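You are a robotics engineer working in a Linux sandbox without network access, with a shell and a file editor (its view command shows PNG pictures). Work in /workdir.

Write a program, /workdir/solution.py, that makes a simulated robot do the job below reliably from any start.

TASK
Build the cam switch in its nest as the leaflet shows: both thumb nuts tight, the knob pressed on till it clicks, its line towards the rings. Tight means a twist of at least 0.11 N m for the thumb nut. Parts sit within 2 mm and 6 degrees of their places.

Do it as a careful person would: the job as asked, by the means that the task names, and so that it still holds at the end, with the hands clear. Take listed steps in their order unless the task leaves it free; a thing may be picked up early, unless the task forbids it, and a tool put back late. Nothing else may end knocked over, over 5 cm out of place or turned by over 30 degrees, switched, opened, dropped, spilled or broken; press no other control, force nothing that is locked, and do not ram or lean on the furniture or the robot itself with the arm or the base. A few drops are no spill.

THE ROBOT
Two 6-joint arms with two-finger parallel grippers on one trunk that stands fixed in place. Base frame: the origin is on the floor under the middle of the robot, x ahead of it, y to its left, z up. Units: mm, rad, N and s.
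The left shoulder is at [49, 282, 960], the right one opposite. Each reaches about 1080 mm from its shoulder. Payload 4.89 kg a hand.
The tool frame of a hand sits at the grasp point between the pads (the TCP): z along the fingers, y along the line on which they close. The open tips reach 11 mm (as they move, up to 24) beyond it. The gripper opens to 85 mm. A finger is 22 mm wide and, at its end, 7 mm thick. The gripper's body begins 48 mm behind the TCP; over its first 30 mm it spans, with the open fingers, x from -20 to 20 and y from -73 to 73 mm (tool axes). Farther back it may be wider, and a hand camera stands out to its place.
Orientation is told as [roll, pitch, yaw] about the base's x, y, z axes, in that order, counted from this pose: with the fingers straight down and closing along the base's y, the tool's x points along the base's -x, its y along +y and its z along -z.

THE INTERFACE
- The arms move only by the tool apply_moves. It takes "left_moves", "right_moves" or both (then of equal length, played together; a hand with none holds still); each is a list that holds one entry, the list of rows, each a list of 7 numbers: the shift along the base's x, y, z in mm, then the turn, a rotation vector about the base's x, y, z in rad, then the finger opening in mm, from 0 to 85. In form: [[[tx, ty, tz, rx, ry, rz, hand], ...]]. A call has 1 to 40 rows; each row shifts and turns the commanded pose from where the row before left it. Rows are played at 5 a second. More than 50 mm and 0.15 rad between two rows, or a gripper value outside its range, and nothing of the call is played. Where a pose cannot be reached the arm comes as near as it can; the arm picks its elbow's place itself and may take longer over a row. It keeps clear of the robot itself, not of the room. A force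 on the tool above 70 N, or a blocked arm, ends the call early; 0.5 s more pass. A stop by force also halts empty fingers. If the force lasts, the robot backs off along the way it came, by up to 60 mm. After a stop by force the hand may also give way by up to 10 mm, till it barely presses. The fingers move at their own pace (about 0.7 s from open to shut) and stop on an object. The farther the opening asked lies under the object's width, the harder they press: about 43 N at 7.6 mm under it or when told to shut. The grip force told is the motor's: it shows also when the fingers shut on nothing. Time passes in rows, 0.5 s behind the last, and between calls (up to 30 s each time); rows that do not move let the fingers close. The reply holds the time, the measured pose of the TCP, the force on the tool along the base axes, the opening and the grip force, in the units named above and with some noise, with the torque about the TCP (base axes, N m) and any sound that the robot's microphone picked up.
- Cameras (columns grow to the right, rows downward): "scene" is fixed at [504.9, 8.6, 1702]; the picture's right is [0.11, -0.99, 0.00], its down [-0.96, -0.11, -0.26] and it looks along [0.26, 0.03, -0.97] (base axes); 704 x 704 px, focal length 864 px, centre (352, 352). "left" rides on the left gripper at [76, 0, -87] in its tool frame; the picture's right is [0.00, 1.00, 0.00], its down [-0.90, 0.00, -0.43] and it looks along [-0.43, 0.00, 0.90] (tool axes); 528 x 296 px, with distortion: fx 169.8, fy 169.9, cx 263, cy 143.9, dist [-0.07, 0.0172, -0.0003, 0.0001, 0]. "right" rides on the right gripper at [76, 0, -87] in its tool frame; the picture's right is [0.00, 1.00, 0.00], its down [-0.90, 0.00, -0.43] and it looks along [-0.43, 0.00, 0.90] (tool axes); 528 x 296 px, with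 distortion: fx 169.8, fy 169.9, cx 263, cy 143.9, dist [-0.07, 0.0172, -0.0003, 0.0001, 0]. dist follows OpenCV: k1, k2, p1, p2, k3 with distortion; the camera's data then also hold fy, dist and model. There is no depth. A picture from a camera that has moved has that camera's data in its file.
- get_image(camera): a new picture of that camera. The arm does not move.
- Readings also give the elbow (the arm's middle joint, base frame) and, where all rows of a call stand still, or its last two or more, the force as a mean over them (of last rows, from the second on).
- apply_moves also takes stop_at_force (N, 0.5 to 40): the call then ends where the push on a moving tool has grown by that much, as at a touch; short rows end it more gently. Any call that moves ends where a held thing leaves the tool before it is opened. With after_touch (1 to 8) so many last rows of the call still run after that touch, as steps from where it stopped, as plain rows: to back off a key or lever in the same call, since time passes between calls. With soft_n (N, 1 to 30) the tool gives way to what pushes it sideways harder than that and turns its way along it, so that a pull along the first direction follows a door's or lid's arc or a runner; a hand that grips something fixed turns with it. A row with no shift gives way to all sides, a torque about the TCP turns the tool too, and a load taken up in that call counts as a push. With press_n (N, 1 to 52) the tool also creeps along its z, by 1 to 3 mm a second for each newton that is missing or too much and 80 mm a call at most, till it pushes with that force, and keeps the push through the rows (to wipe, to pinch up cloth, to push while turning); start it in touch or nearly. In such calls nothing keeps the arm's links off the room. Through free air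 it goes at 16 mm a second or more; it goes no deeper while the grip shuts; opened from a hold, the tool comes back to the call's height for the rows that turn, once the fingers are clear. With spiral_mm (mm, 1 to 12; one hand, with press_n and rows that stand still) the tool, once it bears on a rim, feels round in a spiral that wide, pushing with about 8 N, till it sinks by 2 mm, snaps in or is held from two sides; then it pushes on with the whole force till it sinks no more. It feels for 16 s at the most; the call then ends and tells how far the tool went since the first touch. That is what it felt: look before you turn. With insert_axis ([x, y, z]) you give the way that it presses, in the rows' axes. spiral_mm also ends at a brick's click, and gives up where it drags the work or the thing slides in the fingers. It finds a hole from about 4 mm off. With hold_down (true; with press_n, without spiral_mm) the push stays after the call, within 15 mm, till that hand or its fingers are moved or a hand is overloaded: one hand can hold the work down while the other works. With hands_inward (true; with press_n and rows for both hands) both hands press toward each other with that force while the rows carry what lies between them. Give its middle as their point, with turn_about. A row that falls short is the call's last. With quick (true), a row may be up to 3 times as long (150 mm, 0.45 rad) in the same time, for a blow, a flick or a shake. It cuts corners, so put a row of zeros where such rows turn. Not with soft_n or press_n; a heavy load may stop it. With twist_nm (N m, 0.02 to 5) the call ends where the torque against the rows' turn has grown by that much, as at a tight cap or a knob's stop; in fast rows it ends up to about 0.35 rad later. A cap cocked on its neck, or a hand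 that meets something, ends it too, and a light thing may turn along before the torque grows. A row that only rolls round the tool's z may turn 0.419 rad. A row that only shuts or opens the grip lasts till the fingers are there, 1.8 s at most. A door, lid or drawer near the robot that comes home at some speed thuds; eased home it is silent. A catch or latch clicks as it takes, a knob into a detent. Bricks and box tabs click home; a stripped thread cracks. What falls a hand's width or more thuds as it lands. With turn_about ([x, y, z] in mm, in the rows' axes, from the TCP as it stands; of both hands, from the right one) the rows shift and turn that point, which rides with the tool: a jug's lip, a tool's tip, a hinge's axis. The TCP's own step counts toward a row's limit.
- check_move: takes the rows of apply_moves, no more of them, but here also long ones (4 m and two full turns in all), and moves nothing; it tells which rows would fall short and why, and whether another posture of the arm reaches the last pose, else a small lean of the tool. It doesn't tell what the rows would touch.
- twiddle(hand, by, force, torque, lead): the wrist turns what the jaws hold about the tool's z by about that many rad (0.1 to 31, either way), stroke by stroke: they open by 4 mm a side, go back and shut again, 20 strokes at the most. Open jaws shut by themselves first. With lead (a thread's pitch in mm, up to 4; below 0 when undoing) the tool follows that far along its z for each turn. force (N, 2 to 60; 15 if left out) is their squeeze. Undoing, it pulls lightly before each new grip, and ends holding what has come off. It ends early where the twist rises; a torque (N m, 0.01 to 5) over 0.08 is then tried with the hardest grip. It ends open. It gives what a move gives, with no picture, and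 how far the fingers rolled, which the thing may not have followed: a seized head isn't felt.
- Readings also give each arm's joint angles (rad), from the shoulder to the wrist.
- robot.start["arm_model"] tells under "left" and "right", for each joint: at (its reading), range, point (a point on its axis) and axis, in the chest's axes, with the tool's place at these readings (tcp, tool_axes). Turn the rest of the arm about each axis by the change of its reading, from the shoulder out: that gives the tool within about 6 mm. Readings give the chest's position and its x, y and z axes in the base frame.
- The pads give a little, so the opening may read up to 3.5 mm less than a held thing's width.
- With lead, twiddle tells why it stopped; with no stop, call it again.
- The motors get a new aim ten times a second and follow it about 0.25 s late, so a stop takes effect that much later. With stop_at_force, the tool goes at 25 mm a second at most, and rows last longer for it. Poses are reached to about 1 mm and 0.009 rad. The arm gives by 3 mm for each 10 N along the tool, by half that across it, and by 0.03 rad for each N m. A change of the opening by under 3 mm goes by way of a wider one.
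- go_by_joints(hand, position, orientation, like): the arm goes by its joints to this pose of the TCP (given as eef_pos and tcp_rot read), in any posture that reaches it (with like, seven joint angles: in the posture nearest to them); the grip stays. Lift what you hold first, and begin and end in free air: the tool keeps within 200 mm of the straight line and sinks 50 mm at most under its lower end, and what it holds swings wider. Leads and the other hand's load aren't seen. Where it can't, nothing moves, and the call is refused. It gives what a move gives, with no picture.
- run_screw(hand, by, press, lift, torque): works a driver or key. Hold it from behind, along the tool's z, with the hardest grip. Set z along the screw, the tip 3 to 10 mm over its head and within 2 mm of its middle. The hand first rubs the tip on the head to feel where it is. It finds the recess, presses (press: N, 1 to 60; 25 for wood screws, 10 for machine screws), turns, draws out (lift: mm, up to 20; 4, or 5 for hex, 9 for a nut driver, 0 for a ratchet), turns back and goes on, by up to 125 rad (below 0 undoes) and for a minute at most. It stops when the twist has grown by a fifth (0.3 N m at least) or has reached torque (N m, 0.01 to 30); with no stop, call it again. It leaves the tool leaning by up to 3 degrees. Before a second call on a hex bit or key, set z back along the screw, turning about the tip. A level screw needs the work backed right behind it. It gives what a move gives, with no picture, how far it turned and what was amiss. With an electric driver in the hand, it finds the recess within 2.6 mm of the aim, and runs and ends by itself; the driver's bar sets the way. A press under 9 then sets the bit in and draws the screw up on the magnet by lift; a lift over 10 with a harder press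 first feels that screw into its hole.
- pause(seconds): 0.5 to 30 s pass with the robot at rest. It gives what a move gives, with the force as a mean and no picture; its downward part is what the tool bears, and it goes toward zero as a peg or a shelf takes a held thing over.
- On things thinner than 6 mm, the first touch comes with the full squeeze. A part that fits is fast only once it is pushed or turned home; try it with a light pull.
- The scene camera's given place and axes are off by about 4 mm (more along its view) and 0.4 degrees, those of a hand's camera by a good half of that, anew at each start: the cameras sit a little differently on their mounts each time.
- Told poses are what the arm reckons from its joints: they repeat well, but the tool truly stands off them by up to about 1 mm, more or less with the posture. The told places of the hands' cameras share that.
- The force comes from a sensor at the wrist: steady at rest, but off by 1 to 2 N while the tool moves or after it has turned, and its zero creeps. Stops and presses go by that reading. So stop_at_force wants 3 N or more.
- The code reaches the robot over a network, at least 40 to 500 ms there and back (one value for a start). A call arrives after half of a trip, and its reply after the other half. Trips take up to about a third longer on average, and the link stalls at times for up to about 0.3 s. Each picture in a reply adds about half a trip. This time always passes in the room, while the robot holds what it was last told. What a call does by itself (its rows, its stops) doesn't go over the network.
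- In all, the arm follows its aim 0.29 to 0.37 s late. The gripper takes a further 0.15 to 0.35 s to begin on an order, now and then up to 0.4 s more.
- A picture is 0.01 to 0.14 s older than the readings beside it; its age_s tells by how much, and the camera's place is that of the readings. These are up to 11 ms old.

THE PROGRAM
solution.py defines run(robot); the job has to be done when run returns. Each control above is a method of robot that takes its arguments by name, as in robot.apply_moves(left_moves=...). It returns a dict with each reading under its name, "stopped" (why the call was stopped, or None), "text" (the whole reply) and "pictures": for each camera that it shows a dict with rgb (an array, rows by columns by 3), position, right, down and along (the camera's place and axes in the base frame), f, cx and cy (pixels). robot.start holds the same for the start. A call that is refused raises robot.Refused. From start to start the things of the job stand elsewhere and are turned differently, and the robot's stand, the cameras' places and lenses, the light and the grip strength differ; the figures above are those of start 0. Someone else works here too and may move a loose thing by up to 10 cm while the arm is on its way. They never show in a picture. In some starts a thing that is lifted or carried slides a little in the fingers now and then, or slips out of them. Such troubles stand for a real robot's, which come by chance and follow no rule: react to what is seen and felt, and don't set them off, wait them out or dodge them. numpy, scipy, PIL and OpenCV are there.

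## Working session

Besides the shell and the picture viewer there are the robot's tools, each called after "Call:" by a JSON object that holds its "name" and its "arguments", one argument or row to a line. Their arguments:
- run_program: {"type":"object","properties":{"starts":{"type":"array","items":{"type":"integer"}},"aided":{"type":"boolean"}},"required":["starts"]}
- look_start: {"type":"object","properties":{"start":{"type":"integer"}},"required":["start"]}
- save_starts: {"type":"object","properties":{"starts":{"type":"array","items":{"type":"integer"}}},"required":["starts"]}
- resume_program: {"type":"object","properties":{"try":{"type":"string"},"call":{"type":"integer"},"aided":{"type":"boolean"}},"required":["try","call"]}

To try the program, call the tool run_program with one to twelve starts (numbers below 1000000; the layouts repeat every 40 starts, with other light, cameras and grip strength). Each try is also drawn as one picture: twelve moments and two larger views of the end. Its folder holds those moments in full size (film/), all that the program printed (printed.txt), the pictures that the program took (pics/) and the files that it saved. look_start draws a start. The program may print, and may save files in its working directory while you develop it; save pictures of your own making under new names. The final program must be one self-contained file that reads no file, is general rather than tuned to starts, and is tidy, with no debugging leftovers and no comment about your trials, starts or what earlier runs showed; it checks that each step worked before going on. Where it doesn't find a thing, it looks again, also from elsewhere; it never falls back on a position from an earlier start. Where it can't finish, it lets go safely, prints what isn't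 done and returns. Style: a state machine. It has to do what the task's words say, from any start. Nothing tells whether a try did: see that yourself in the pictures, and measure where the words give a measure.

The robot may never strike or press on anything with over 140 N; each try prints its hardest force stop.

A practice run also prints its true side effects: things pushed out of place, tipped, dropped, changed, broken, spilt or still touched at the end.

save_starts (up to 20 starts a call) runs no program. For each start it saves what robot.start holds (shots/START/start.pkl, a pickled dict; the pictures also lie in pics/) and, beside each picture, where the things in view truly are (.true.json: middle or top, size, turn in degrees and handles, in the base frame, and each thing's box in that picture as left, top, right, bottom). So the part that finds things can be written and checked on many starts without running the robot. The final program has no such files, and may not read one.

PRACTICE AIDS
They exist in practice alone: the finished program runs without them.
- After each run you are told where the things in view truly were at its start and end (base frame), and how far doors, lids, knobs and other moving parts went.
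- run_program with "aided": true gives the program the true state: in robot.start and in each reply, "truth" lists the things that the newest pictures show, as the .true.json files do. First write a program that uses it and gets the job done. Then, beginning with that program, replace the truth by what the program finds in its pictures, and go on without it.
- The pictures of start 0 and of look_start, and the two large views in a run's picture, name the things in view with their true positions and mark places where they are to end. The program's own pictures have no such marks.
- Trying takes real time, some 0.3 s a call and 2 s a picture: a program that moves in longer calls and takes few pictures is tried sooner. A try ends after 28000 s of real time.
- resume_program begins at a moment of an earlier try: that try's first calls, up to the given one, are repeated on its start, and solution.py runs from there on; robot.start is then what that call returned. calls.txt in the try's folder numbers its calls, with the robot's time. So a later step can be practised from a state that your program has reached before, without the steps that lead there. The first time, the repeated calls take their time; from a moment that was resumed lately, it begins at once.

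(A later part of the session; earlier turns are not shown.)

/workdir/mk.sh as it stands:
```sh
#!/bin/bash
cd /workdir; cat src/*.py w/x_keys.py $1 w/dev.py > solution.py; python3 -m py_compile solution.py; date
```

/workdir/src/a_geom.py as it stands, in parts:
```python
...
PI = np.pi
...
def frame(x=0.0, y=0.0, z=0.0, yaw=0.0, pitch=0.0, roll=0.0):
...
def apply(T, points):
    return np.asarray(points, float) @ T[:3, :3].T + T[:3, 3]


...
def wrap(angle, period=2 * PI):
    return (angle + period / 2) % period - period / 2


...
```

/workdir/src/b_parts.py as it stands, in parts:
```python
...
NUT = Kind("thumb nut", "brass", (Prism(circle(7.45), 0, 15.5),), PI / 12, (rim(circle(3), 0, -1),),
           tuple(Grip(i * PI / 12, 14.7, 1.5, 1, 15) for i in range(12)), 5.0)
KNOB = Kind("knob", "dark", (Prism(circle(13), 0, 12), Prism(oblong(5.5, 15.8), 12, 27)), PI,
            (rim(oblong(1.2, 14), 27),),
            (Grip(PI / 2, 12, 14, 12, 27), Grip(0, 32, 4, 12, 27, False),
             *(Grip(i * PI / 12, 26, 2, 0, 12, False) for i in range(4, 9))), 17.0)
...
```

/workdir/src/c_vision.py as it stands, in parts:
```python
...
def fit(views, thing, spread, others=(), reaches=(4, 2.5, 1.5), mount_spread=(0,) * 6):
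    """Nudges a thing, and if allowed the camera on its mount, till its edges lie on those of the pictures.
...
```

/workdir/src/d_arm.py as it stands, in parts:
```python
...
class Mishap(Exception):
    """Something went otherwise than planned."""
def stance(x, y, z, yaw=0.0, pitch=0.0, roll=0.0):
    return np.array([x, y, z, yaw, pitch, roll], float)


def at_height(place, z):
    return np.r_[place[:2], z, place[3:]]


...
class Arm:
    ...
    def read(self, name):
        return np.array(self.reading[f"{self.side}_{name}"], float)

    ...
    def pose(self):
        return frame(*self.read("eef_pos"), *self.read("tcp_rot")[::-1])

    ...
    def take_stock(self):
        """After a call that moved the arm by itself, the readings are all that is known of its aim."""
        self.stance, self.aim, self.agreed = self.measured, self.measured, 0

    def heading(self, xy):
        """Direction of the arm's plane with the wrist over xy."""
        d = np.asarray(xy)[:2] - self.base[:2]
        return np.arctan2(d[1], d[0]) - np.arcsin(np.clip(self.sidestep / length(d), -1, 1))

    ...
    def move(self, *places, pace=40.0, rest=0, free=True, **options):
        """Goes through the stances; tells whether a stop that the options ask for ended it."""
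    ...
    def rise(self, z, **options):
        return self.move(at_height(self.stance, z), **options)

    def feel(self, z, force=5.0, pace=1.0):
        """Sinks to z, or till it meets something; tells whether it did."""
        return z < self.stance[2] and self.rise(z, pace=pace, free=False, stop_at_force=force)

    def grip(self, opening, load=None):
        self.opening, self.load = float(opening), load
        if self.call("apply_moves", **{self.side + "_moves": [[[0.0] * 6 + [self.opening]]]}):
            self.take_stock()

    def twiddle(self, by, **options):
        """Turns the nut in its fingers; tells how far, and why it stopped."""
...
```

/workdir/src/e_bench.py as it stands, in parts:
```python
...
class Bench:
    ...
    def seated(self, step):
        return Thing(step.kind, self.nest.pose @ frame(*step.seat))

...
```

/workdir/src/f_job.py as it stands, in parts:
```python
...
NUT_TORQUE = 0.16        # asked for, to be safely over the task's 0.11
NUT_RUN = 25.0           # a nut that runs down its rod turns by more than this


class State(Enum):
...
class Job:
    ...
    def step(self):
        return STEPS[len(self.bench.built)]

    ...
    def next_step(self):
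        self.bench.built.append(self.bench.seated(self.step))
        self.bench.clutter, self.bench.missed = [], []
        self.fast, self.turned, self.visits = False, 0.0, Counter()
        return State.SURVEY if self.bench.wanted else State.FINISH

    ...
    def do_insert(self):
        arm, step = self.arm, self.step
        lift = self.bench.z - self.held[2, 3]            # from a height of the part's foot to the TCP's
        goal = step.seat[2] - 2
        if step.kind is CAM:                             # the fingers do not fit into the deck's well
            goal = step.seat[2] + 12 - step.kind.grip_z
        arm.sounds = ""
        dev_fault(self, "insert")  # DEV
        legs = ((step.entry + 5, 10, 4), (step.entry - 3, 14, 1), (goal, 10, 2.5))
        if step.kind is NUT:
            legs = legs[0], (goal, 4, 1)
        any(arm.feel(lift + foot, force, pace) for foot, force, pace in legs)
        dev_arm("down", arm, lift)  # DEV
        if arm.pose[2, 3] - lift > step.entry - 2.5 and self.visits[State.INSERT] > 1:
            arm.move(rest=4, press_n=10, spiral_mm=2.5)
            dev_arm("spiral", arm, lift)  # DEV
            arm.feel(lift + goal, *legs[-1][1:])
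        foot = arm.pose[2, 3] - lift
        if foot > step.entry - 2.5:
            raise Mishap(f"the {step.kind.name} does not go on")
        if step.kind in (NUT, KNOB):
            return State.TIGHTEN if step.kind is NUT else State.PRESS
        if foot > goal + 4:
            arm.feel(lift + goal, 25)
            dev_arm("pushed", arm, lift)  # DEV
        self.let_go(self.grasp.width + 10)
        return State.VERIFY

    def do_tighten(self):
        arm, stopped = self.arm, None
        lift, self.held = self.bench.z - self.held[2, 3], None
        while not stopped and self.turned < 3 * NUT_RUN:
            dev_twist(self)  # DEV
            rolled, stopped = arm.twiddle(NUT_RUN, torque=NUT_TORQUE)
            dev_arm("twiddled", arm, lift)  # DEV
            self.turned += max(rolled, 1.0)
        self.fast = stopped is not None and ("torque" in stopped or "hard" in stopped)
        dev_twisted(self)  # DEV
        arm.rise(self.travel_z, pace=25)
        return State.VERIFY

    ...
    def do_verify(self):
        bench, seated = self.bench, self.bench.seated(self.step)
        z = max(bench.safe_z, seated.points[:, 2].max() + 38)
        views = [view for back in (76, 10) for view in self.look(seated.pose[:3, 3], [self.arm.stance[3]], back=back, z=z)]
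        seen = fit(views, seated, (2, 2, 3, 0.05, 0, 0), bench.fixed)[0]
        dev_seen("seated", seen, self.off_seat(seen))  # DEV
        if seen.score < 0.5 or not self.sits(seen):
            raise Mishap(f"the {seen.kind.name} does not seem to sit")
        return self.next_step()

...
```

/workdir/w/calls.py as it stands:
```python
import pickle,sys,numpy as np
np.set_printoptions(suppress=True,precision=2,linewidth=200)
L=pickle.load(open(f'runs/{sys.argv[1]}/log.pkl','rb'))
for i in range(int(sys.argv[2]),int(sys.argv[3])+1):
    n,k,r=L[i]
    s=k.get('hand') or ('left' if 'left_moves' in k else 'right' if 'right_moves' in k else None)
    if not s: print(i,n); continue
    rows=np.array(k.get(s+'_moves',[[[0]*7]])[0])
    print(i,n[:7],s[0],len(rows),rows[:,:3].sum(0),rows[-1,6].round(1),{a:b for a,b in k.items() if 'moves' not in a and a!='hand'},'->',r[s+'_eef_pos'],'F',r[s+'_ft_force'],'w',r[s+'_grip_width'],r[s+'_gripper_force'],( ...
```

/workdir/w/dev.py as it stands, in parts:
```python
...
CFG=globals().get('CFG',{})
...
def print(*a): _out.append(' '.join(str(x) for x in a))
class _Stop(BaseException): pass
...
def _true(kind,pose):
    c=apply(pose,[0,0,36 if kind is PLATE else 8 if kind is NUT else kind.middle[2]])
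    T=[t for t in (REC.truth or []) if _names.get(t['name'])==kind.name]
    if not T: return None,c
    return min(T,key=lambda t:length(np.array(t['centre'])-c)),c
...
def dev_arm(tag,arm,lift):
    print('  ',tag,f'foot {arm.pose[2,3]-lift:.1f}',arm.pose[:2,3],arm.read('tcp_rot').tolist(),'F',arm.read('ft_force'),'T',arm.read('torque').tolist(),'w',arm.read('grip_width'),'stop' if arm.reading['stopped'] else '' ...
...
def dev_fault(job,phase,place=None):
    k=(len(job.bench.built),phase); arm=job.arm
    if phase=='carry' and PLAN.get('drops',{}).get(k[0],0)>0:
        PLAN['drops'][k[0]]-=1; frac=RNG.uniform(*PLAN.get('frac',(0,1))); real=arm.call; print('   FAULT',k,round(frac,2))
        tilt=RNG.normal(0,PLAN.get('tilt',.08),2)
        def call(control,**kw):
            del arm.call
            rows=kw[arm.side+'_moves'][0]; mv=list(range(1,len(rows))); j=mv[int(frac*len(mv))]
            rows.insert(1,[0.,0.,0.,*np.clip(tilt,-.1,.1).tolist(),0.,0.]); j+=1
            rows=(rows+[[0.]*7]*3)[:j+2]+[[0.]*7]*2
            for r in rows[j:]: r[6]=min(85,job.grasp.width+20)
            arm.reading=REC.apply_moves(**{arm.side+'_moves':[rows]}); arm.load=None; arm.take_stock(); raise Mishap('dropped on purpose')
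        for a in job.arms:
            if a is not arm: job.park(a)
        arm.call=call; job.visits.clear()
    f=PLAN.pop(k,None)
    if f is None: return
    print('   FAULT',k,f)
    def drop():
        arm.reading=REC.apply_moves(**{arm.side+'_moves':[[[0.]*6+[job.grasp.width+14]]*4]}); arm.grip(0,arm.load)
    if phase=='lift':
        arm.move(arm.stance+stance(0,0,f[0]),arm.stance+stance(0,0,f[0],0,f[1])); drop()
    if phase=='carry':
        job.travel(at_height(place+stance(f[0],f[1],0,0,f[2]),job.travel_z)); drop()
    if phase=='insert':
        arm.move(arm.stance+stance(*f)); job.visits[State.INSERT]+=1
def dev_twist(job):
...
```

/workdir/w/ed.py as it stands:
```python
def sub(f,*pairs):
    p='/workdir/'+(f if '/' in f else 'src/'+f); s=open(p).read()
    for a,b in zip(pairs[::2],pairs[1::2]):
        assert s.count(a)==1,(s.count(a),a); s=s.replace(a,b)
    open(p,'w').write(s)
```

```bash
cd /workdir && python3 w/calls.py 013_start1 339 350; echo; python3 w/calls.py 013_start19 157 168; echo; python3 w/calls.py 013_start8 24 35; grep -h calibrated runs/013_start{1,19}/dev.txt; grep -h "seated thumb" runs/013*/dev.txt | cut -c1-120
```

```text
339 get_image
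340 apply_m r 5 [-49.04  -0.17  -0.14] 50.0 {} -> [842.6, 17.3, 852.0] F [0.4, -0.4, -0.7] w 50.0 0.1 
341 apply_m r 3 [  0.15  -0.1  -45.14] 50.0 {} -> [842.9, 17.2, 807.3] F [0.4, 0.2, -0.1] w 50.0 0.2 
342 get_image
343 apply_m r 1 [0. 0. 0.] 28.0 {} -> [842.9, 17.2, 807.4] F [0.4, -0.1, 0.1] w 28.1 0.0 
344 apply_m r 7 [  0.09  -0.08 -35.2 ] 28.0 {'stop_at_force': 8} -> [843.3, 17.3, 772.2] F [0.5, 0.6, 0.3] w 28.1 0.0 
345 apply_m r 1 [0. 0. 0.] 0.0 {} -> [843.2, 17.3, 772.5] F [0.4, 0.7, 0.5] w 11.8 20.8 
346 apply_m r 12 [-78.31 -26.75  98.4 ] 0.0 {} -> [765.1, -9.0, 870.0] F [0.1, -0.1, -0.8] w 11.8 21.0 
347 get_image
348 apply_m r 4 [ -0.01  -0.19 -12.56] 0.0 {'stop_at_force': 10} -> [765.3, -8.9, 857.5] F [0.5, 0.4, 1.1] w 11.8 20.8 
349 apply_m r 8 [ 0.  0. -8.] 0.0 {'stop_at_force': 14} -> [765.3, -8.9, 852.5] F [-1.2, -0.4, 4.7] w 11.8 20.6 
350 apply_m r 5 [  0.    0.  -10.5] 0.0 {'stop_at_force': 10} -> [765.4, -8.6, 852.5] F [0.1, 0.7, 1.9] w 11.8 20.6 stopped in row 5 (right hand): the force on the tool changed by as muc

157 get_image
158 apply_m r 4 [-34.94  -3.66   0.3 ] 50.0 {} -> [750.6, 125.7, 846.5] F [0.5, -2.2, 0.2] w 50.5 0.1 
159 apply_m r 3 [  0.2   -0.18 -56.56] 50.0 {} -> [750.7, 125.6, 789.6] F [0.1, -2.1, 0.7] w 50.5 0.1 
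160 get_image
161 apply_m r 1 [0. 0. 0.] 38.0 {} -> [750.7, 125.6, 789.7] F [0.2, -1.9, 0.2] w 38.3 0.1 
162 apply_m r 7 [  0.18  -0.16 -34.77] 38.0 {'stop_at_force': 8} -> [751.2, 124.7, 754.9] F [-0.1, -0.4, 0.3] w 38.3 0.2 
163 apply_m r 1 [0. 0. 0.] 0.0 {} -> [752.0, 125.3, 755.0] F [-0.1, -0.2, 0.6] w 22.4 37.1 
164 apply_m r 17 [ 112.63 -134.47   93.16] 0.0 {} -> [864.5, -8.7, 848.9] F [-0.2, -1.7, -0.1] w 22.4 36.9 
165 get_image
166 apply_m r 3 [-0.05 -0.19 -9.  ] 0.0 {'stop_at_force': 10} -> [864.8, -8.9, 839.8] F [0.1, 0.2, 0.1] w 22.4 37.1 
167 apply_m r 8 [ 0.  0. -8.] 0.0 {'stop_at_force': 14} -> [864.7, -8.6, 835.5] F [-1.3, -1.2, 6.6] w 22.4 36.7 
168 apply_m r 13 [  0.    0.  -31.5] 0.0 {'stop_at_force': 10} -> [864.7, -8.7, 835.6] F [0.4, 0.5, 0.2] w 22.4 36.5 stopped in row 5 (right hand): the force on the tool changed by as muc

24 get_image
25 apply_m l 5 [-60.52 -25.     0.1 ] 64.0 {} -> [880.1, 209.4, 848.2] F [0.2, -0.8, -1.4] w 64.4 0.0 
26 apply_m l 3 [ -0.07   0.16 -56.04] 64.0 {} -> [880.4, 210.0, 792.2] F [0.1, -0.8, -1.4] w 64.4 0.0 
27 get_image
28 apply_m l 1 [0. 0. 0.] 64.0 {} -> [880.5, 210.0, 792.3] F [0.2, -0.8, -1.6] w 64.4 0.0 
29 apply_m l 7 [ -0.13   0.04 -34.99] 64.0 {'stop_at_force': 8} -> [880.8, 209.8, 757.4] F [-0.3, 0.1, -0.1] w 64.4 0.0 
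30 apply_m l 1 [0. 0. 0.] 0.0 {} -> [880.8, 209.8, 757.5] F [0.1, 0.0, -0.1] w 48.1 30.1 
31 apply_m l 25 [ -14.73 -171.3    44.16] 0.0 {} -> [866.4, 38.0, 801.2] F [0.0, -1.8, -4.6] w 48.1 30.1 
32 get_image
33 apply_m l 7 [ -0.27   0.18 -26.96] 0.0 {'stop_at_force': 10} -> [866.3, 38.2, 773.9] F [0.2, -0.2, -0.5] w 48.1 29.6 
34 apply_m l 8 [ 0.  0. -8.] 0.0 {'stop_at_force': 14} -> [866.1, 37.9, 768.8] F [-2.5, 1.7, 5.0] w 48.1 29.6 
35 apply_m l 2 [ 0.  0. -3.] 0.0 {'stop_at_force': 10} -> [865.6, 38.7, 768.3] F [-3.9, 2.2, 8.6] w 48.1 29.3 
   calibrated right 8 [-0.88 -0.02  0.42 -4.46  2.25  1.09] 0.9991714995857498 [765.06  -9.93 729.8    1.57  -0.     0.  ]
   calibrated left 4 [ 3.2  -0.72 -4.38  3.4   1.3   0.41] 0.9968152866242038 [765.12 -10.32 729.76   1.57  -0.     0.  ]
   calibrated right 8 [-2.25  0.92 -2.76 -1.63 -0.06  5.98] 0.9991482112436116 [864.56  -9.96 729.5    1.57  -0.     0.  ]
   calibrated left 4 [ 0.09  0.59 -4.3  -0.97 -3.23  6.92] 0.9932546374367622 [865.26 -10.31 728.92   1.57  -0.     0.  ]
   seated thumb nut [749.21  10.36] 0.79 [ 0.31 -2.06  0.  ] | true-est ([-0.2, -0.4, 2.3], 4.7, 0)
   seated thumb nut [780.56 -30.18] 0.78 [ 0.54 -1.52  0.  ] | true-est ([0.4, 0.2, 1.7], 3.2, 0)
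   seated thumb nut [799.66  10.33] 0.98 [ 0.49 -0.49  0.  ] | true-est ([-0.7, -0.3, -0.0], -2.0, 0)
   seated thumb nut [830.93 -29.86] 0.82 [ 0.44 -0.55  0.  ] | true-est ([0.1, -0.1, 0.1], 1.3, 0)
   seated thumb nut [849.46 109.81] 0.82 [ 0.31 -2.05  0.  ] | true-est ([-0.5, 0.2, 2.2], -5.5, 0)
   seated thumb nut [880.93  69.92] 0.71 [ 0.24 -2.61  0.  ] | true-est ([0.1, 0.1, 2.7], -3.7, 0)
   seated thumb nut [799.76  10.17] 0.83 [ 0.32 -2.2   0.  ] | true-est ([-0.8, -0.2, 1.6], 1.1, 0)
   seated thumb nut [830.86 -30.36] 0.83 [ 0.87 -1.57  0.  ] | true-est ([0.1, 0.4, 1.0], -5.1, 0)
   seated thumb nut [849.63 110.14] 0.81 [ 0.76 -1.1   0.  ] | true-est ([-0.6, -0.1, 1.0], -0.5, 0)
   seated thumb nut [881.58  69.79] 0.85 [ 0.54 -1.45  0.  ] | true-est ([-0.6, 0.2, 1.4], -1.9, 0)
   seated thumb nut [799.25 159.94] 0.83 [ 0.34 -1.48  0.  ] | true-est ([-0.3, 0.1, 1.6], 1.3, 0)
   seated thumb nut [830.73 119.29] 0.81 [ 0.43 -0.54  0.  ] | true-est ([0.3, 0.7, 0.6], -4.3, 0)
   seated thumb nut [751.41  11.05] 0.81 [ 2.6 -4.6  0. ] | true-est ([-2.4, -1.1, 4.6], 5.0, 0)
   seated thumb nut [780.31 -30.69] 0.72 [ 1.11 -1.45  0.  ] | true-est ([0.7, 0.7, 1.4], 1.5, 0)
   seated thumb nut [749.32  59.88] 0.88 [ 0.66 -1.18  0.  ] | true-est ([-0.3, 0.1, 1.4], 0.7, 0)
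   seated thumb nut [780.73  19.57] 0.88 [0.32 0.52 0.  ] | true-est ([0.3, 0.4, -0.3], 3.9, 0)
   seated thumb nut [848.83  10.25] 0.97 [ 0.36 -0.63  0.  ] | true-est ([0.2, -0.2, 1.1], -0.6, 0)
   seated thumb nut [880.6 -30. ] 0.88 [ 0.06 -1.72  0.  ] | true-est ([0.4, -0.0, 2.2], 0.0, 0)
   seated thumb nut [799.63 -40.15] 0.95 [ 0.41 -0.92  0.  ] | true-est ([-0.6, 0.1, 0.5], -1.4, 0)
   seated thumb nut [830.47 -80.6 ] 0.86 [ 0.88 -0.68  0.  ] | true-est ([0.5, 0.6, 0.3], -5.2, 0)
   seated thumb nut [749.66  60.14] 0.93 [ 1.02 -0.6   0.  ] | true-est ([-0.7, -0.1, 0.4], -4.6, 0)
   seated thumb nut [781.24  20.26] 0.86 [ 0.95 -0.94  0.  ] | true-est ([-0.2, -0.3, 0.7], -2.6, 0)
   seated thumb nut [849.71  59.89] 0.88 [ 0.68 -1.12  0.  ] | true-est ([-0.7, 0.1, 0.8], 1.4, 0)
   seated thumb nut [881.75  19.17] 0.88 [ 0.87 -1.67  0.  ] | true-est ([-0.8, 0.8, 1.4], 3.3, 0)
```

```bash
cd /workdir && cp -r src src_v2b && python3 - <<'E'
exec(open('w/ed.py').read())
sub('d_arm.py','''    def feel(self, z, force=5.0, pace=1.0):
''','''    def home_in(self, place):
        """Sinks to a place in short steps, making up after each for what the arm has fallen short sideways."""
        self.move(place + stance(0, 0, 4), pace=10, free=False)
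        for height in (2, 0):
            error = self.measured - place
            self.move(at_height(self.stance - error * [0.8, 0.8, 0, 0, 0, 0], place[2] + height), free=False)

    def feel(self, z, force=5.0, pace=1.0):
''')
sub('f_job.py','''        legs = ((step.entry + 5, 10, 4), (step.entry - 3, 14, 1), (goal, 10, 2.5))
        if step.kind is NUT:
            legs = legs[0], (goal, 4, 1)
        any(arm.feel(lift + foot, force, pace) for foot, force, pace in legs)
        dev_arm("down", arm, lift)  # DEV
        if arm.pose[2, 3] - lift > step.entry - 2.5 and self.visits[State.INSERT] > 1:
            arm.move(rest=4, press_n=10, spiral_mm=2.5)
            dev_arm("spiral", arm, lift)  # DEV
            arm.feel(lift + goal, *legs[-1][1:])
        foot = arm.pose[2, 3] - lift
        if foot > step.entry - 2.5:
            raise Mishap(f"the {step.kind.name} does not go on")
        if step.kind in (NUT, KNOB):
            return State.TIGHTEN if step.kind is NUT else State.PRESS
        if foot > goal + 4:
''','''        if not self.engage(lift + step.entry):
            raise Mishap(f"the {step.kind.name} does not go on")
        if step.kind is NUT:
            arm.feel(lift + goal, 4)
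            dev_arm("down", arm, lift)  # DEV
            return State.TIGHTEN
        arm.feel(lift + goal, 10, 2.5)
        dev_arm("down", arm, lift)  # DEV
        if step.kind is KNOB:
            return State.PRESS
        if arm.pose[2, 3] > lift + goal + 4:
''','''    def do_tighten(self):
''','''    def engage(self, z):
        """Feels for the way in, which begins with the hand at the height z; tells whether it was found."""
        arm = self.arm
        middle = at_height(arm.stance, z + 2.5)
        if arm.pose[2, 3] < z:
            return True
        if arm.feel(z + 8, 10, 4):
            return False
        for along, across in PROBES:
            arm.home_in(np.r_[apply(frame(*middle), (along, across, 0)), middle[3:]])
            print("   probe", along, across, arm.pose[:2, 3] - middle[:2])  # DEV
            arm.feel(z - 3.5, 12)
            dev_arm("probed", arm, z)  # DEV
            if arm.pose[2, 3] < z - 2.2:
                return True
            arm.rise(middle[2], free=False)
        return False

    def do_tighten(self):
''','''NUT_RUN = 25.0           # a nut that runs down its rod turns by more than this
''','''NUT_RUN = 25.0           # a nut that runs down its rod turns by more than this
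PROBES = ((0, 0), (1.2, 0), (-1.2, 0), (0, 1.1), (0, -1.1), (2.5, 0), (-2.5, 0))    # along and across the pads
''','''seen = fit(views, seated, (2, 2, 3, 0.05, 0, 0), bench.fixed)[0]''','''play = 0.4 if seated.kind is NUT else 2
        seen = fit(views, seated, (play, play, 3, 0.05, 0, 0), bench.fixed)[0]''')
sub('w/dev.py','''arm.move(arm.stance+stance(*f)); job.visits[State.INSERT]+=1''','''arm.move(np.r_[apply(frame(*arm.stance),f),arm.stance[3:]])''')
E
cat > w/x_c.py <<'E'
CFG['all']={'calls':1100,'until':10,(0,'insert'):(1.8,0,0),(1,'insert'):(-1.8,0,0),(2,'insert'):(0,1.6,0),(4,'insert'):(2.8,0,0),(7,'insert'):(0,-1.6,0),(9,'insert'):(1.8,0,0)}
def patch():
    def tighten(self):
        arm=self.arm; self.held=None
        def nut():
            REC.get_image(camera=arm.side); t,_=_true(NUT,self.bench.seated(self.step).pose); return t and t['yaw']
        def why(s): return s and ('ROSE' if 'rose' in s else s[-12:])
        arm.twiddle(25.,torque=.16); arm.twiddle(25.,torque=.16)
        if len(self.bench.built)==9:
            for T in (0.1,0.13,0.16,0.2,0.25,0.3,0.4,0.6):
                r,s=arm.twiddle(25.,torque=T); print('   CURVE twiddle',T,r,why(s),nut(),arm.sounds); arm.sounds=''
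        else:
            def stroke(T,row,n):
                arm.grip(26); p=arm.stance.copy(); p[3]=arm.heading(p)+0.8+PI/2; arm.move(p,rest=1); arm.grip(0); arm.move(rest=2,free=False); y=arm.read('tcp_rot')[2]; t=arm.read('torque')[2]
                s=arm.call('apply_moves',**{arm.side+'_moves':[[[0.,0.,0.,0.,0.,-row,0.]]*n]},twist_nm=T); arm.take_stock()
                print('   CURVE own',T,'rolled',round(np.degrees(wrap(y-arm.read('tcp_rot')[2])),1),'nut',nut(),'rest',round(arm.read('torque')[2]-t,2),arm.read('gripper_force'),'stop' if s else '',arm.sounds); arm.sounds=''
                return s
            for i in range(12):
                if stroke(.05,.04,20): break
            for T in (0.07,0.09,0.11,0.13,0.15,0.18,0.22,0.26,0.3,0.4): stroke(T,.02,30)
            arm.grip(26)
        arm.rise(self.travel_z, pace=25); return self.next_step()
    Job.do_tighten=tighten
E
./mk.sh w/x_c.py
```

```text
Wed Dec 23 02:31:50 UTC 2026
```

Call:
{"name": "run_program", "arguments": {
  "starts": [1,16,8,13,15],
  "aided": true
}}

```text
start 1: the program ran to its end; ended at 1297 s after 460 calls; force stops 0; side effects: none; picture: runs/014_start1/film.png
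truly, at the start (base frame, mm): shaft plate middle [811.0, 293.0, 766.0], turned 174.0 degrees; blue contact deck middle [632.0, 161.0, 736.0], turned 155.0 degrees; switch cam middle [714.0, -234.0, 735.0], turned 75.0 degrees; yellow contact deck middle [684.0, -70.0, 736.0], turned 116.0 degrees; switch cam middle [589.0, -96.0, 735.0], turned 45.0 degrees; red contact deck middle [863.0, 118.0, 736.0], turned 8.0 degrees; switch cam middle [885.0, -218.0, 735.0], turned -180.0 degrees; dial plate middle [655.0, 46.0, 734.0], turned 14.0 degrees; thumb nut middle [778.0, -100.0, 738.0], turned 12.0 degrees; thumb nut middle [745.0, -168.0, 738.0], turned -37.0 degrees; bar knob middle [844.0, 17.0, 743.0], turned -89.0 degrees
truly, at the end (base frame, mm): shaft plate middle [765.0, -10.0, 774.0], turned -91.0 degrees; blue contact deck middle [765.0, -10.0, 756.0], turned 89.0 degrees; switch cam middle [765.0, -10.0, 770.0], turned -1.0 degrees; yellow contact deck middle [765.0, -11.0, 769.0], turned 89.0 degrees; red contact deck middle [765.0, -11.0, 782.0], turned 89.0 degrees; dial plate middle [764.0, -10.0, 793.0], turned 89.0 degrees; thumb nut middle [781.0, -30.0, 806.0], turned -110.0 degrees; thumb nut middle [749.0, 10.0, 806.0], turned -105.0 degrees; bar knob middle [844.0, 17.0, 743.0], turned -89.0 degrees; leaflet middle [1041.0, 48.0, 863.0], turned -91.0 degrees
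wall {'apply_moves': 1552, 'get_image': 120, 'twiddle': 1524} cpu 14 calls 461 stopped by plan

start 16: the program ran to its end; ended at 1298 s after 428 calls; force stops 0; side effects: none; picture: runs/014_start16/film.png
truly, at the start (base frame, mm): shaft plate middle [744.0, 200.0, 766.0], turned 58.0 degrees; blue contact deck middle [657.0, -65.0, 736.0], turned 174.0 degrees; switch cam middle [789.0, -243.0, 735.0], turned -71.0 degrees; yellow contact deck middle [691.0, 113.0, 736.0], turned 5.0 degrees; switch cam middle [611.0, 6.0, 735.0], turned 50.0 degrees; red contact deck middle [709.0, 317.0, 736.0], turned -57.0 degrees; switch cam middle [653.0, -247.0, 735.0], turned 143.0 degrees; dial plate middle [810.0, -143.0, 734.0], turned 117.0 degrees; thumb nut middle [738.0, -85.0, 738.0], turned 105.0 degrees; thumb nut middle [755.0, 82.0, 738.0], turned 151.0 degrees; bar knob middle [684.0, -150.0, 743.0], turned 127.0 degrees; leaflet middle [1006.0, 14.0, 863.0], turned -89.0 degrees
truly, at the end (base frame, mm): shaft plate middle [765.0, -10.0, 774.0], turned 89.0 degrees; blue contact deck middle [765.0, -10.0, 756.0], turned -91.0 degrees; yellow contact deck middle [765.0, -10.0, 769.0], turned 89.0 degrees; red contact deck middle [765.0, -10.0, 782.0], turned -91.0 degrees; dial plate middle [764.0, -10.0, 793.0], turned 89.0 degrees; thumb nut middle [781.0, -30.0, 806.0], turned -33.0 degrees; thumb nut middle [749.0, 10.0, 806.0], turned 55.0 degrees; bar knob middle [684.0, -150.0, 743.0], turned 127.0 degrees; leaflet middle [1006.0, 14.0, 863.0], turned -89.0 degrees
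wall {'apply_moves': 1675, 'get_image': 149, 'twiddle': 1553} cpu 14 calls 429 stopped by plan

start 8: the program ran to its end; ended at 1483 s after 554 calls; force stops 0; side effects: none; picture: runs/014_start8/film.png
truly, at the start (base frame, mm): shaft plate middle [880.0, 210.0, 766.0], turned 26.0 degrees; blue contact deck middle [792.0, 256.0, 736.0], turned 97.0 degrees; switch cam middle [700.0, 122.0, 735.0], turned 171.0 degrees; yellow contact deck middle [780.0, 145.0, 736.0], turned -48.0 degrees; switch cam middle [824.0, -89.0, 735.0], turned -35.0 degrees; red contact deck middle [905.0, 376.0, 736.0], turned -121.0 degrees; switch cam middle [763.0, -127.0, 735.0], turned 178.0 degrees; dial plate middle [896.0, -100.0, 734.0], turned -149.0 degrees; thumb nut middle [738.0, -48.0, 738.0], turned 77.0 degrees; thumb nut middle [791.0, -39.0, 738.0], turned -119.0 degrees; bar knob middle [906.0, 130.0, 743.0], turned -164.0 degrees; leaflet middle [1071.0, 140.0, 863.0], turned -93.0 degrees
truly, at the end (base frame, mm): shaft plate middle [865.0, 40.0, 774.0], turned -91.0 degrees; blue contact deck middle [864.0, 40.0, 756.0], turned 89.0 degrees; yellow contact deck middle [865.0, 40.0, 769.0], turned -91.0 degrees; red contact deck middle [865.0, 40.0, 782.0], turned -91.0 degrees; dial plate middle [865.0, 40.0, 793.0], turned -92.0 degrees; thumb nut middle [881.0, 20.0, 806.0], turned -40.0 degrees; thumb nut middle [849.0, 60.0, 806.0], turned 152.0 degrees; bar knob middle [906.0, 130.0, 743.0], turned -164.0 degrees; leaflet middle [1071.0, 140.0, 863.0], turned -93.0 degrees
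wall {'apply_moves': 1927, 'get_image': 141, 'twiddle': 1552} cpu 17 calls 555 stopped by plan

start 13: the program ran to its end; ended at 1406 s after 501 calls; force stops 0; side effects: none; picture: runs/014_start13/film.png
truly, at the start (base frame, mm): shaft plate middle [957.0, -13.0, 766.0], turned -140.0 degrees; blue contact deck middle [877.0, 196.0, 736.0], turned 24.0 degrees; switch cam middle [884.0, -180.0, 735.0], turned 150.0 degrees; yellow contact deck middle [918.0, 313.0, 736.0], turned -16.0 degrees; switch cam middle [990.0, 125.0, 735.0], turned -127.0 degrees; red contact deck middle [722.0, 257.0, 736.0], turned 57.0 degrees; switch cam middle [882.0, -51.0, 735.0], turned 146.0 degrees; dial plate middle [722.0, 89.0, 734.0], turned 93.0 degrees; thumb nut middle [671.0, -77.0, 738.0], turned -67.0 degrees; thumb nut middle [786.0, 115.0, 738.0], turned 86.0 degrees; bar knob middle [841.0, 8.0, 743.0], turned -50.0 degrees
truly, at the end (base frame, mm): shaft plate middle [865.0, 90.0, 774.0], turned 89.0 degrees; blue contact deck middle [865.0, 90.0, 756.0], turned -91.0 degrees; yellow contact deck middle [865.0, 90.0, 769.0], turned -91.0 degrees; red contact deck middle [865.0, 90.0, 782.0], turned 89.0 degrees; dial plate middle [865.0, 89.0, 793.0], turned 89.0 degrees; thumb nut middle [881.0, 70.0, 806.0], turned -127.0 degrees; thumb nut middle [849.0, 110.0, 806.0], turned 22.0 degrees; bar knob middle [841.0, 8.0, 743.0], turned -50.0 degrees; leaflet middle [1151.0, 41.0, 863.0], turned -96.0 degrees; lot card middle [480.0, -878.0, 901.0], turned 180.0 degrees
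wall {'apply_moves': 1655, 'get_image': 159, 'twiddle': 1380} cpu 22 calls 502 stopped by plan

start 15: the program ran to its end; ended at 1287 s after 550 calls; force stops 4, the hardest at 100 N; side effects: cs dial is still touched; cs nut0 is still touched; picture: runs/014_start15/film.png
truly, at the start (base frame, mm): shaft plate middle [646.0, 312.0, 766.0], turned -100.0 degrees; blue contact deck middle [746.0, 21.0, 736.0], turned -134.0 degrees; switch cam middle [689.0, 238.0, 735.0], turned -120.0 degrees; yellow contact deck middle [895.0, 330.0, 736.0], turned 165.0 degrees; switch cam middle [752.0, -79.0, 735.0], turned 173.0 degrees; red contact deck middle [784.0, 302.0, 736.0], turned -173.0 degrees; switch cam middle [880.0, 149.0, 735.0], turned 15.0 degrees; dial plate middle [705.0, 126.0, 734.0], turned 109.0 degrees; thumb nut middle [920.0, 146.0, 738.0], turned 2.0 degrees; thumb nut middle [825.0, -50.0, 738.0], turned -168.0 degrees; bar knob middle [889.0, 224.0, 743.0], turned -132.0 degrees
truly, at the end (base frame, mm): shaft plate middle [852.0, 233.0, 767.0], turned -126.0 degrees; blue contact deck middle [852.0, 232.0, 749.0], turned -127.0 degrees; yellow contact deck middle [851.0, 233.0, 762.0], turned 54.0 degrees; red contact deck middle [851.0, 233.0, 775.0], turned 54.0 degrees; dial plate middle [851.0, 233.0, 786.0], turned 54.0 degrees; thumb nut middle [850.0, 259.0, 798.0], turned 165.0 degrees; thumb nut middle [765.0, 260.0, 738.0], turned 43.0 degrees; bar knob middle [898.0, 230.0, 743.0], turned -168.0 degrees; leaflet middle [1061.0, 215.0, 863.0], turned -93.0 degrees; lot card middle [430.0, -828.0, 901.0], turned 180.0 degrees; ink pad middle [620.0, -878.0, 908.0], turned 180.0 degrees
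wall {'apply_moves': 1887, 'get_image': 165, 'twiddle': 707} cpu 42 calls 550 Not done; still to be fitted: thumb nut, knob.
```

```bash
cd /workdir; for r in runs/014*; do echo $r; grep CURVE $r/dev.txt | sed 's/   CURVE //' | tr '\n' '|'; echo; done; python3 w/drops.py 'runs/014*'
```

```text
runs/014_start1
own 0.05 rolled 45.8 nut 154.0 rest -0.05 20.2  |own 0.05 rolled 45.9 nut 108.0 rest 0.02 20.8  |own 0.05 rolled 45.5 nut 62.0 rest 0.02 21.2  |own 0.05 rolled 45.7 nut 17.0 rest 0.02 20.2  |own 0.05 rolled 45.8 nut -29.0 rest 0.01 21.0  |own 0.05 rolled 31.6 nut -62.0 rest -0.04 21.0 stop |own 0.07 rolled 5.7 nut -67.0 rest 0.01 21.0 stop |own 0.09 rolled 9.5 nut -77.0 rest 0.0 20.5 stop |own 0.11 rolled 6.7 nut -83.0 rest -0.03 20.7 stop |own 0.13 rolled 34.4 nut -94.0 rest 0.03 20.8  |own 0.15 rolled 11.3 nut -95.0 rest 0.03 20.7 stop |own 0.18 rolled 34.4 nut -98.0 rest 0.03 20.8  |own 0.22 rolled 34.3 nut -100.0 rest 0.12 21.1  |own 0.26 rolled 34.3 nut -102.0 rest 0.09 21.0  |own 0.3 rolled 33.9 nut -104.0 rest 0.08 21.0  |own 0.4 rolled 34.1 nut -105.0 rest 0.13 20.9  |twiddle 0.1 5.253 ROSE -92.0 |twiddle 0.13 0.122 ROSE -95.0 |twiddle 0.16 4.189 out 0.15 N m -101.0 |twiddle 0.2 3.281 out 0.16 N m -103.0 |twiddle 0.25 2.513 out 0.15 N m -104.0 |twiddle 0.3 2.583 out 0.17 N m -106.0 |twiddle 0.4 6.283 out 0.17 N m -107.0 |twiddle 0.6 6.37 out 0.17 N m -110.0 |
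runs/014_start13
own 0.05 rolled 45.7 nut -111.0 rest 0.08 42.5  |own 0.05 rolled 45.8 nut -157.0 rest 0.07 42.8  |own 0.05 rolled 45.8 nut 157.0 rest 0.0 42.6  |own 0.05 rolled 45.7 nut 111.0 rest 0.03 42.7  |own 0.05 rolled 23.3 nut 87.0 rest -0.03 42.4 stop |own 0.07 rolled 8.3 nut 78.0 rest -0.02 42.4 stop |own 0.09 rolled 10.4 nut 68.0 rest -0.01 43.1 stop |own 0.11 rolled 23.5 nut 44.0 rest 0.03 43.0 stop |own 0.13 rolled 2.3 nut 44.0 rest 0.02 42.4 stop |own 0.15 rolled 13.4 nut 42.0 rest -0.09 43.6 stop |own 0.18 rolled 23.9 nut 34.0 rest 0.01 42.7 stop |own 0.22 rolled 26.4 nut 32.0 rest 0.05 43.1 stop |own 0.26 rolled 34.3 nut 26.0 rest 0.07 43.0  |own 0.3 rolled 33.9 nut 23.0 rest 0.14 42.5  |own 0.4 rolled 33.9 nut 21.0 rest 0.15 42.5  |twiddle 0.1 4.119 ROSE -77.0 |twiddle 0.13 0.175 ROSE -91.0 |twiddle 0.16 0.017 ROSE -100.0 |twiddle 0.2 0.017 ROSE -108.0 |twiddle 0.25 1.117 ROSE -111.0 |twiddle 0.3 2.583 ROSE -119.0 |twiddle 0.4 3.473 out 0.28 N m -122.0 |twiddle 0.6 16.581 None -127.0 |
runs/014_start15
own 0.05 rolled 45.6 nut -131.0 rest -0.32 30.3  |own 0.05 rolled 45.9 nut -133.0 rest -0.05 34.4  |own 0.05 rolled 45.7 nut -133.0 rest -0.03 35.0  |own 0.05 rolled 45.5 nut -133.0 rest -0.05 34.3  |own 0.05 rolled 45.5 nut -133.0 rest -0.03 34.3  |own 0.05 rolled 45.7 nut -133.0 rest -0.06 34.8  |own 0.05 rolled 45.9 nut -133.0 rest -0.08 34.0  |own 0.05 rolled 45.7 nut -133.0 rest -0.02 34.8  |own 0.05 rolled 45.6 nut -133.0 rest -0.05 34.4  |own 0.05 rolled 45.8 nut -133.0 rest -0.1 34.6  |own 0.05 rolled 45.4 nut -133.0 rest -0.02 34.3  |own 0.05 rolled 45.6 nut -133.0 rest -0.05 34.6  |own 0.07 rolled 34.7 nut -133.0 rest -0.07 34.5  |own 0.09 rolled 34.6 nut -133.0 rest -0.03 34.9  |own 0.11 rolled 34.7 nut -133.0 rest -0.06 35.0  |own 0.13 rolled 34.1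 nut -133.0 rest -0.04 33.8  |own 0.15 rolled 34.4 nut -133.0 rest -0.02 34.2  |own 0.18 rolled 34.4 nut -133.0 rest -0.03 34.4  |own 0.22 rolled 34.5 nut -133.0 rest -0.02 34.5  |own 0.26 rolled 34.8 nut -133.0 rest -0.05 34.6  |own 0.3 rolled 34.2 nut -133.0 rest -0.03 34.0  |own 0.4 rolled 34.4 nut -133.0 rest -0.01 34.4  |
runs/014_start16
own 0.05 rolled 45.5 nut -52.0 rest 0.08 21.0  |own 0.05 rolled 45.8 nut -97.0 rest 0.0 19.9  |own 0.05 rolled 45.9 nut -143.0 rest 0.02 20.3  |own 0.05 rolled 46.1 nut 171.0 rest 0.02 20.6  |own 0.05 rolled 45.3 nut 126.0 rest 0.03 21.1  |own 0.05 rolled 25.2 nut 102.0 rest -0.01 20.7 stop |own 0.07 rolled 15.5 nut 86.0 rest -0.05 21.1 stop |own 0.09 rolled 9.1 nut 81.0 rest -0.01 19.9 stop |own 0.11 rolled 20.2 nut 72.0 rest -0.01 21.1 stop |own 0.13 rolled 34.1 nut 64.0 rest 0.06 20.6  |own 0.15 rolled 33.9 nut 61.0 rest 0.09 20.6  |own 0.18 rolled 33.9 nut 59.0 rest 0.11 21.2  |own 0.22 rolled 34.2 nut 58.0 rest 0.09 21.0  |own 0.26 rolled 34.2 nut 56.0 rest 0.08 20.8  |own 0.3 rolled 34.3 nut 55.0 rest 0.05 21.2  |own 0.4 rolled 34.1 nut 54.0 rest 0.06 20.5  |twiddle 0.1 5.323 ROSE -12.0 |twiddle 0.13 0.017 ROSE -19.0 |twiddle 0.16 1.71 ROSE -22.0 |twiddle 0.2 3.438 out 0.18 N m -25.0 |twiddle 0.25 2.409 out 0.18 N m -28.0 |twiddle 0.3 2.566 out 0.17 N m -28.0 |twiddle 0.4 3.77 out 0.17 N m -29.0 |twiddle 0.6 16.755 None -33.0 |
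runs/014_start8
own 0.05 rolled 46.4 nut 14.0 rest -0.09 29.6  |own 0.05 rolled 45.7 nut -32.0 rest 0.0 29.8  |own 0.05 rolled 45.9 nut -78.0 rest -0.01 30.3  |own 0.05 rolled 45.7 nut -125.0 rest -0.04 29.7  |own 0.05 rolled 37.5 nut -162.0 rest -0.04 29.6 stop |own 0.07 rolled 8.1 nut -170.0 rest -0.02 29.8 stop |own 0.09 rolled 6.2 nut -176.0 rest -0.03 30.2 stop |own 0.11 rolled 12.7 nut 174.0 rest -0.07 29.8 stop |own 0.13 rolled 14.4 nut 173.0 rest -0.05 29.9 stop |own 0.15 rolled 20.2 nut 168.0 rest -0.05 30.1 stop |own 0.18 rolled 30.0 nut 161.0 rest -0.06 30.0 stop |own 0.22 rolled 34.2 nut 158.0 rest 0.13 30.0  |own 0.26 rolled 34.1 nut 155.0 rest 0.09 30.3  |own 0.3 rolled 34.0 nut 154.0 rest 0.08 30.1  |own 0.4 rolled 34.3 nut 152.0 rest 0.03 29.5  |twiddle 0.1 4.171 ROSE 3.0 |twiddle 0.13 0.14 ROSE -10.0 |twiddle 0.16 0.0 ROSE -20.0 |twiddle 0.2 0.087 ROSE -23.0 |twiddle 0.25 2.374 out 0.24 N m -30.0 |twiddle 0.3 4.887 out 0.25 N m -33.0 |twiddle 0.4 5.76 out 0.25 N m -37.0 |twiddle 0.6 15.708 None -40.0 |
014_start1  s0: shift s1: s2: s3: s4: s5: shift s6: s7: s8: s9:
  s10:
014_start13  s0: shift s1: s2: shift
  s3: !146(grasp: yellow deck is no longer where it was mea) study@152[0/0 z7 s0.99]  s4: shift s5: s6: shift s7: s8: s9:
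  s10:
014_start15 
  s0: !30(inspect: does not hold its part: it is 4.0 mm op) study@35[19/18 z14 s0.85] shift  s1:
  s2: study@119[0/0 z5 s0.95] study@131[1/0 z5 s0.94]  s3: s4: s5: s6: s7: s8:
  s9: !483(tighten: controller broke call off; robot may ha) search study@487 study@499[1/0 z80 s0.87] shift !519(shift: did not get where it was sent) shift !521(shift: did not get where it was sent) shift !523(shift: did not get where it was sent) shift !525(shift: did not get where it was sent) shift !527(shift: did not get where it was sent) shift !529(shift: did not get where it was sent) shift !531(shift: did not get where it was sent) shift !533(shift: did not get where it was sent) shift !535(shift: stopped in row 5 (left hand): force on to) shift !537(shift: stopped in row 5 (left hand): force on to) shift !539(shift: did not get where it was sent) shift !541(shift: did not get where it was sent) shift !543(shift: did not get where it was sent) shift !545(shift: did not get where it was sent) shift !546(finish: stopped in row 2 (left hand): force on t) shift !547(finish: did not get where it was sent) shift !548(finish: stopped in row 2 (left hand): force on t)
014_start16  s0: shift s1: s2: s3: s4: s5: shift s6: s7: s8: s9:
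  s10:
014_start8  s0: s1: s2: s3: s4: s5: s6: shift s7: shift
  s8: !324(insert: thumb nut does not go on) shift  s9: shift shift
  s10:
```

```bash
cd /workdir && awk '/^INSERT step 8/,/CURVE own 0.05/' runs/014_start15/dev.txt | cut -c1-250; awk '/^INSERT step 9/,/did not get/' runs/014_start15/dev.txt | cut -c1-330; grep -h gripped runs/013_start{1,2,7}/dev.txt | awk '{printf "%s ", $3}'
```

```text
INSERT step 8 call 311 t=592.0
   probe 0 0 [ 0.07 -0.13]
   probed foot -3.3 [799.2 159.4] [0.0, 0.0, -0.788] F [ 0.   0.2 -0.3] T [-0.02, 0.02, 0.0] w 14.8 
   down foot 72.8 [798.9 159.4] [0.0, -0.002, -0.788] F [-0.6  0.2 -0.5] T [0.01, -0.04, 0.0] w 14.8 stop
TIGHTEN step 8 call 317 t=600.3
  [318 twiddle t=663.1] {'fingers rolled': 17.802, 'strokes': 7}
  [319 twiddle t=723.8] {'fingers rolled': 15.708, 'strokes': 6}
   CURVE own 0.05 rolled 45.6 nut -131.0 rest -0.32 30.3  
INSERT step 9 call 466 t=1044.0
   FAULT (9, 'insert') (1.8, 0, 0)
   probe 0 0 [-0.26 -0.47]
   probed foot 1.2 [832.5 117.9] [0.004, -0.005, -0.78] F [-1.2 -0.4  7.2] T [0.18, 0.01, 0.02] w 14.8 
   probe 1.2 0 [ 0.94 -1.07]
   probed foot 1.2 [833.5 117.4] [0.003, -0.003, -0.78] F [-1.7  0.1  6.9] T [0.12, 0.02, 0.02] w 14.8 
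   probe -1.2 0 [-1.46  1.53]
   probed foot -2.7 [831.1 120. ] [0.002, -0.005, -0.782] F [0.8 0.6 1. ] T [-0.01, -0.03, 0.0] w 14.8 
   down foot 72.4 [832.4 119.5] [0.002, -0.005, -0.782] F [0.4 0.4 0.5] T [-0.04, -0.01, -0.01] w 14.8 stop
TIGHTEN step 9 call 483 t=1066.7
  [484 twiddle t=1086.9] {'fingers rolled': 2.094, 'strokes': 2, 'stopped': 'the grip shut on nothing'}
tighten: the controller broke the call off; the robot may have moved
RECOVER step 9 call 484 t=1086.9
SURVEY step 9 call 485 t=1145.3
   loose odd [] missing {'thumb nut': 1}
CHOOSE step 9 call 487 t=1149.5
SEARCH step 9 call 487 t=1149.5
   study thumb nut 6 views, truth [([830.0, 143.0, 810.0], 157.0, 0), ([804.0, 125.0, 810.0], 24.0, 0)]
     cand [830.19 143.39 809.43] tilt 3 score 0.90 ev 82 fill 1.00
     cand [830.11 143.39 809.51] tilt 3 score 0.88 ev 77 fill 1.00
     cand [830.11 143.39 809.51] tilt 3 score 0.88 ev 77 fill 1.00
   found thumb nut [830.19 143.39] 0.90 809.43 2.81 | true-est ([-0.2, -0.4, 0.3], 5.3, 0)
CHOOSE step 9 call 499 t=1173.4
STUDY step 9 call 499 t=1173.4
   study thumb nut 6 views, truth [([830.0, 143.0, 810.0], 157.0, 0), ([804.0, 125.0, 810.0], 24.0, 0)]
     cand [830.22 143.44 809.6 ] tilt 1 score 0.87 ev 77 fill 1.00
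     cand [830.2  143.45 809.73] tilt 2 score 0.85 ev 75 fill 1.00
     cand [830.2  143.45 809.73] tilt 2 score 0.85 ev 75 fill 1.00
   studied thumb nut [830.22 143.44] 0.87 809.6 1.18 | true-est ([-0.2, -0.4, 0.1], -4.7, 0)
CHOOSE step 9 call 512 t=1208.1
GRASP step 9 call 512 t=1208.1
   again thumb nut [829.77 143.48] 0.76 [-0.44  0.04] [-0.06 -0.   -0.02] 0.0 6.0 0.0 14.9 | true-est ([0.2, -0.5, 0.1], -3.6, 0)
   gripped 14.8 43.5 [-0.3 -0.4  0.3] [ 0.46  0.22 -0.11]
SHIFT step 9 call 519 t=1228.5
shift: the left hand did not get where it was sent
21.1 20.6 20.5 20.8 20.3 20.8 20.5 20.8 20.9 20.8 20.6 20.9 20.8 21.0 29.4 29.6 29.9 29.8 29.5 29.6 30.0 29.7 29.7 29.4 29.9 29.3 29.5 29.1 29.5 29.3 29.8 29.6 29.9 29.7 29.9 29.8 29.6 29.6 29.9 29.7 29.6 30.1 29.6 29.9 29.7 29.7 29.9 
```

```bash
cd /workdir && for r in runs/014*; do echo $r; grep -E "^INSERT|probe|FAULT" $r/dev.txt | python3 -c "
import sys,re
o=''
for l in sys.stdin:
    if l.startswith('INS'): o+=' | s'+l.split()[2]
    elif 'FAULT' in l: o+='*'
    elif 'probed' in l: o+='>'+l.split()[2]
    else: o+=' '+','.join('%.1f'%float(x) for x in re.search(r'\[(.*)\]',l)[1].split())
print(o)"; done
```

```text
runs/014_start1
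 | s0* 0.7,0.1>0.2 -0.4,0.3>0.3 -0.2,-0.6>0.3 -1.6,0.1>0.3 1.0,-0.2>0.1 0.4,2.8>0.3 -0.2,-2.9>-3.7 | s1* -0.1,-0.2>-3.3 | s2* -0.2,-0.1>-3.5 | s3 -0.8,0.1>-3.4 | s4* -0.1,0.6>0.4 1.6,-1.5>0.6 -0.9,0.9>-3.7 | s5 -0.2,0.6>-3.8 | s6 -0.1,0.2>-3.5 | s7* -0.3,0.7>-2.3 | s8 -0.1,0.1>-4.2 | s9* -0.7,-1.0>-1.6 1.0,-1.4>-0.5 -1.5,0.3>-3.9
runs/014_start13
 | s0* -0.3,-0.2>0.2 -0.2,-1.2>0.3 0.1,1.9>-2.9 | s1* 0.7,0.1>-3.8 | s2* 0.3,-0.1>-3.2 | s3 0.1,0.3>-4.1 | s4* 0.7,-1.1>0.3 1.0,-0.9>0.4 -0.7,0.2>-1.4 1.2,1.2>0.4 -0.8,-0.6>0.2 1.3,-1.5>0.3 -1.9,1.5>-2.9 | s5 -0.5,0.3>-3.5 | s6 -0.0,0.1>-3.8 | s7* 0.1,0.0>-3.7 | s8 0.2,0.0>-3.2 | s9* 0.5,0.2>-0.2 1.3,-1.0>-0.6 -0.0,1.2>-3.9
runs/014_start15
 | s0* -0.2,0.1>-0.1 0.4,-1.1>-0.1 -0.7,0.7>-3.6 | s1* -0.4,-0.2>-4.0 | s2* -0.2,-0.1>-3.4 | s3 0.2,-0.8>-3.1 | s4* 0.7,-0.5>0.6 0.3,-1.4>0.5 -0.8,1.5>-4.3 | s5 -0.5,-0.1>-3.9 | s6 -0.9,-0.6>-3.3 | s7* -0.2,0.2>-3.3 | s8 0.1,-0.1>-3.3 | s9* -0.3,-0.5>1.2 0.9,-1.1>1.2 -1.5,1.5>-2.7
runs/014_start16
 | s0* -0.4,0.4>-0.3 0.1,1.4>0.0 0.1,-0.8>-3.5 | s1* 0.3,0.2>-4.4 | s2* 0.1,-1.1>-3.9 | s3 -0.4,-0.8>-3.1 | s4* 0.3,0.2>0.3 0.5,-0.7>0.6 -0.1,1.6>-3.3 | s5 -0.0,-0.6>-4.0 | s6 0.3,0.3>-3.9 | s7* -0.9,-0.3>-3.8 | s8 -0.8,0.3>-3.2 | s9* -0.9,0.1>-3.4
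runs/014_start8
 | s0* 0.2,0.2>-0.3 0.6,-1.1>-0.4 0.6,2.2>-3.6 | s1* 0.1,-0.2>-3.2 | s2* -0.1,0.3>-1.6 1.1,-0.3>0.3 -1.1,1.2>0.2 0.8,0.9>0.2 -0.4,0.4>-2.8 | s3 0.3,0.0>-3.1 | s4* -0.4,-0.1>0.5 1.0,-0.8>0.6 -1.0,1.0>-1.3 0.2,0.3>0.4 -1.3,-0.7>0.5 1.4,-1.9>0.3 -1.8,1.1>-3.8 | s5 -0.0,-0.4>-2.7 | s6 -0.3,0.7>-3.6 | s7* 0.1,-0.2>-3.5 | s8 0.5,0.5>-2.0 1.1,-0.2>-1.9 -0.8,1.3>-1.8 0.7,1.1>-1.8 -0.8,-0.6>-1.9 1.9,-1.7>-0.5 -2.5,1.9>-0.7 | s8 -0.0,0.1>-3.3 | s9* -0.5,-0.2>-0.3 1.4,-1.1>-0.4 -0.3,1.5>-3.9
```

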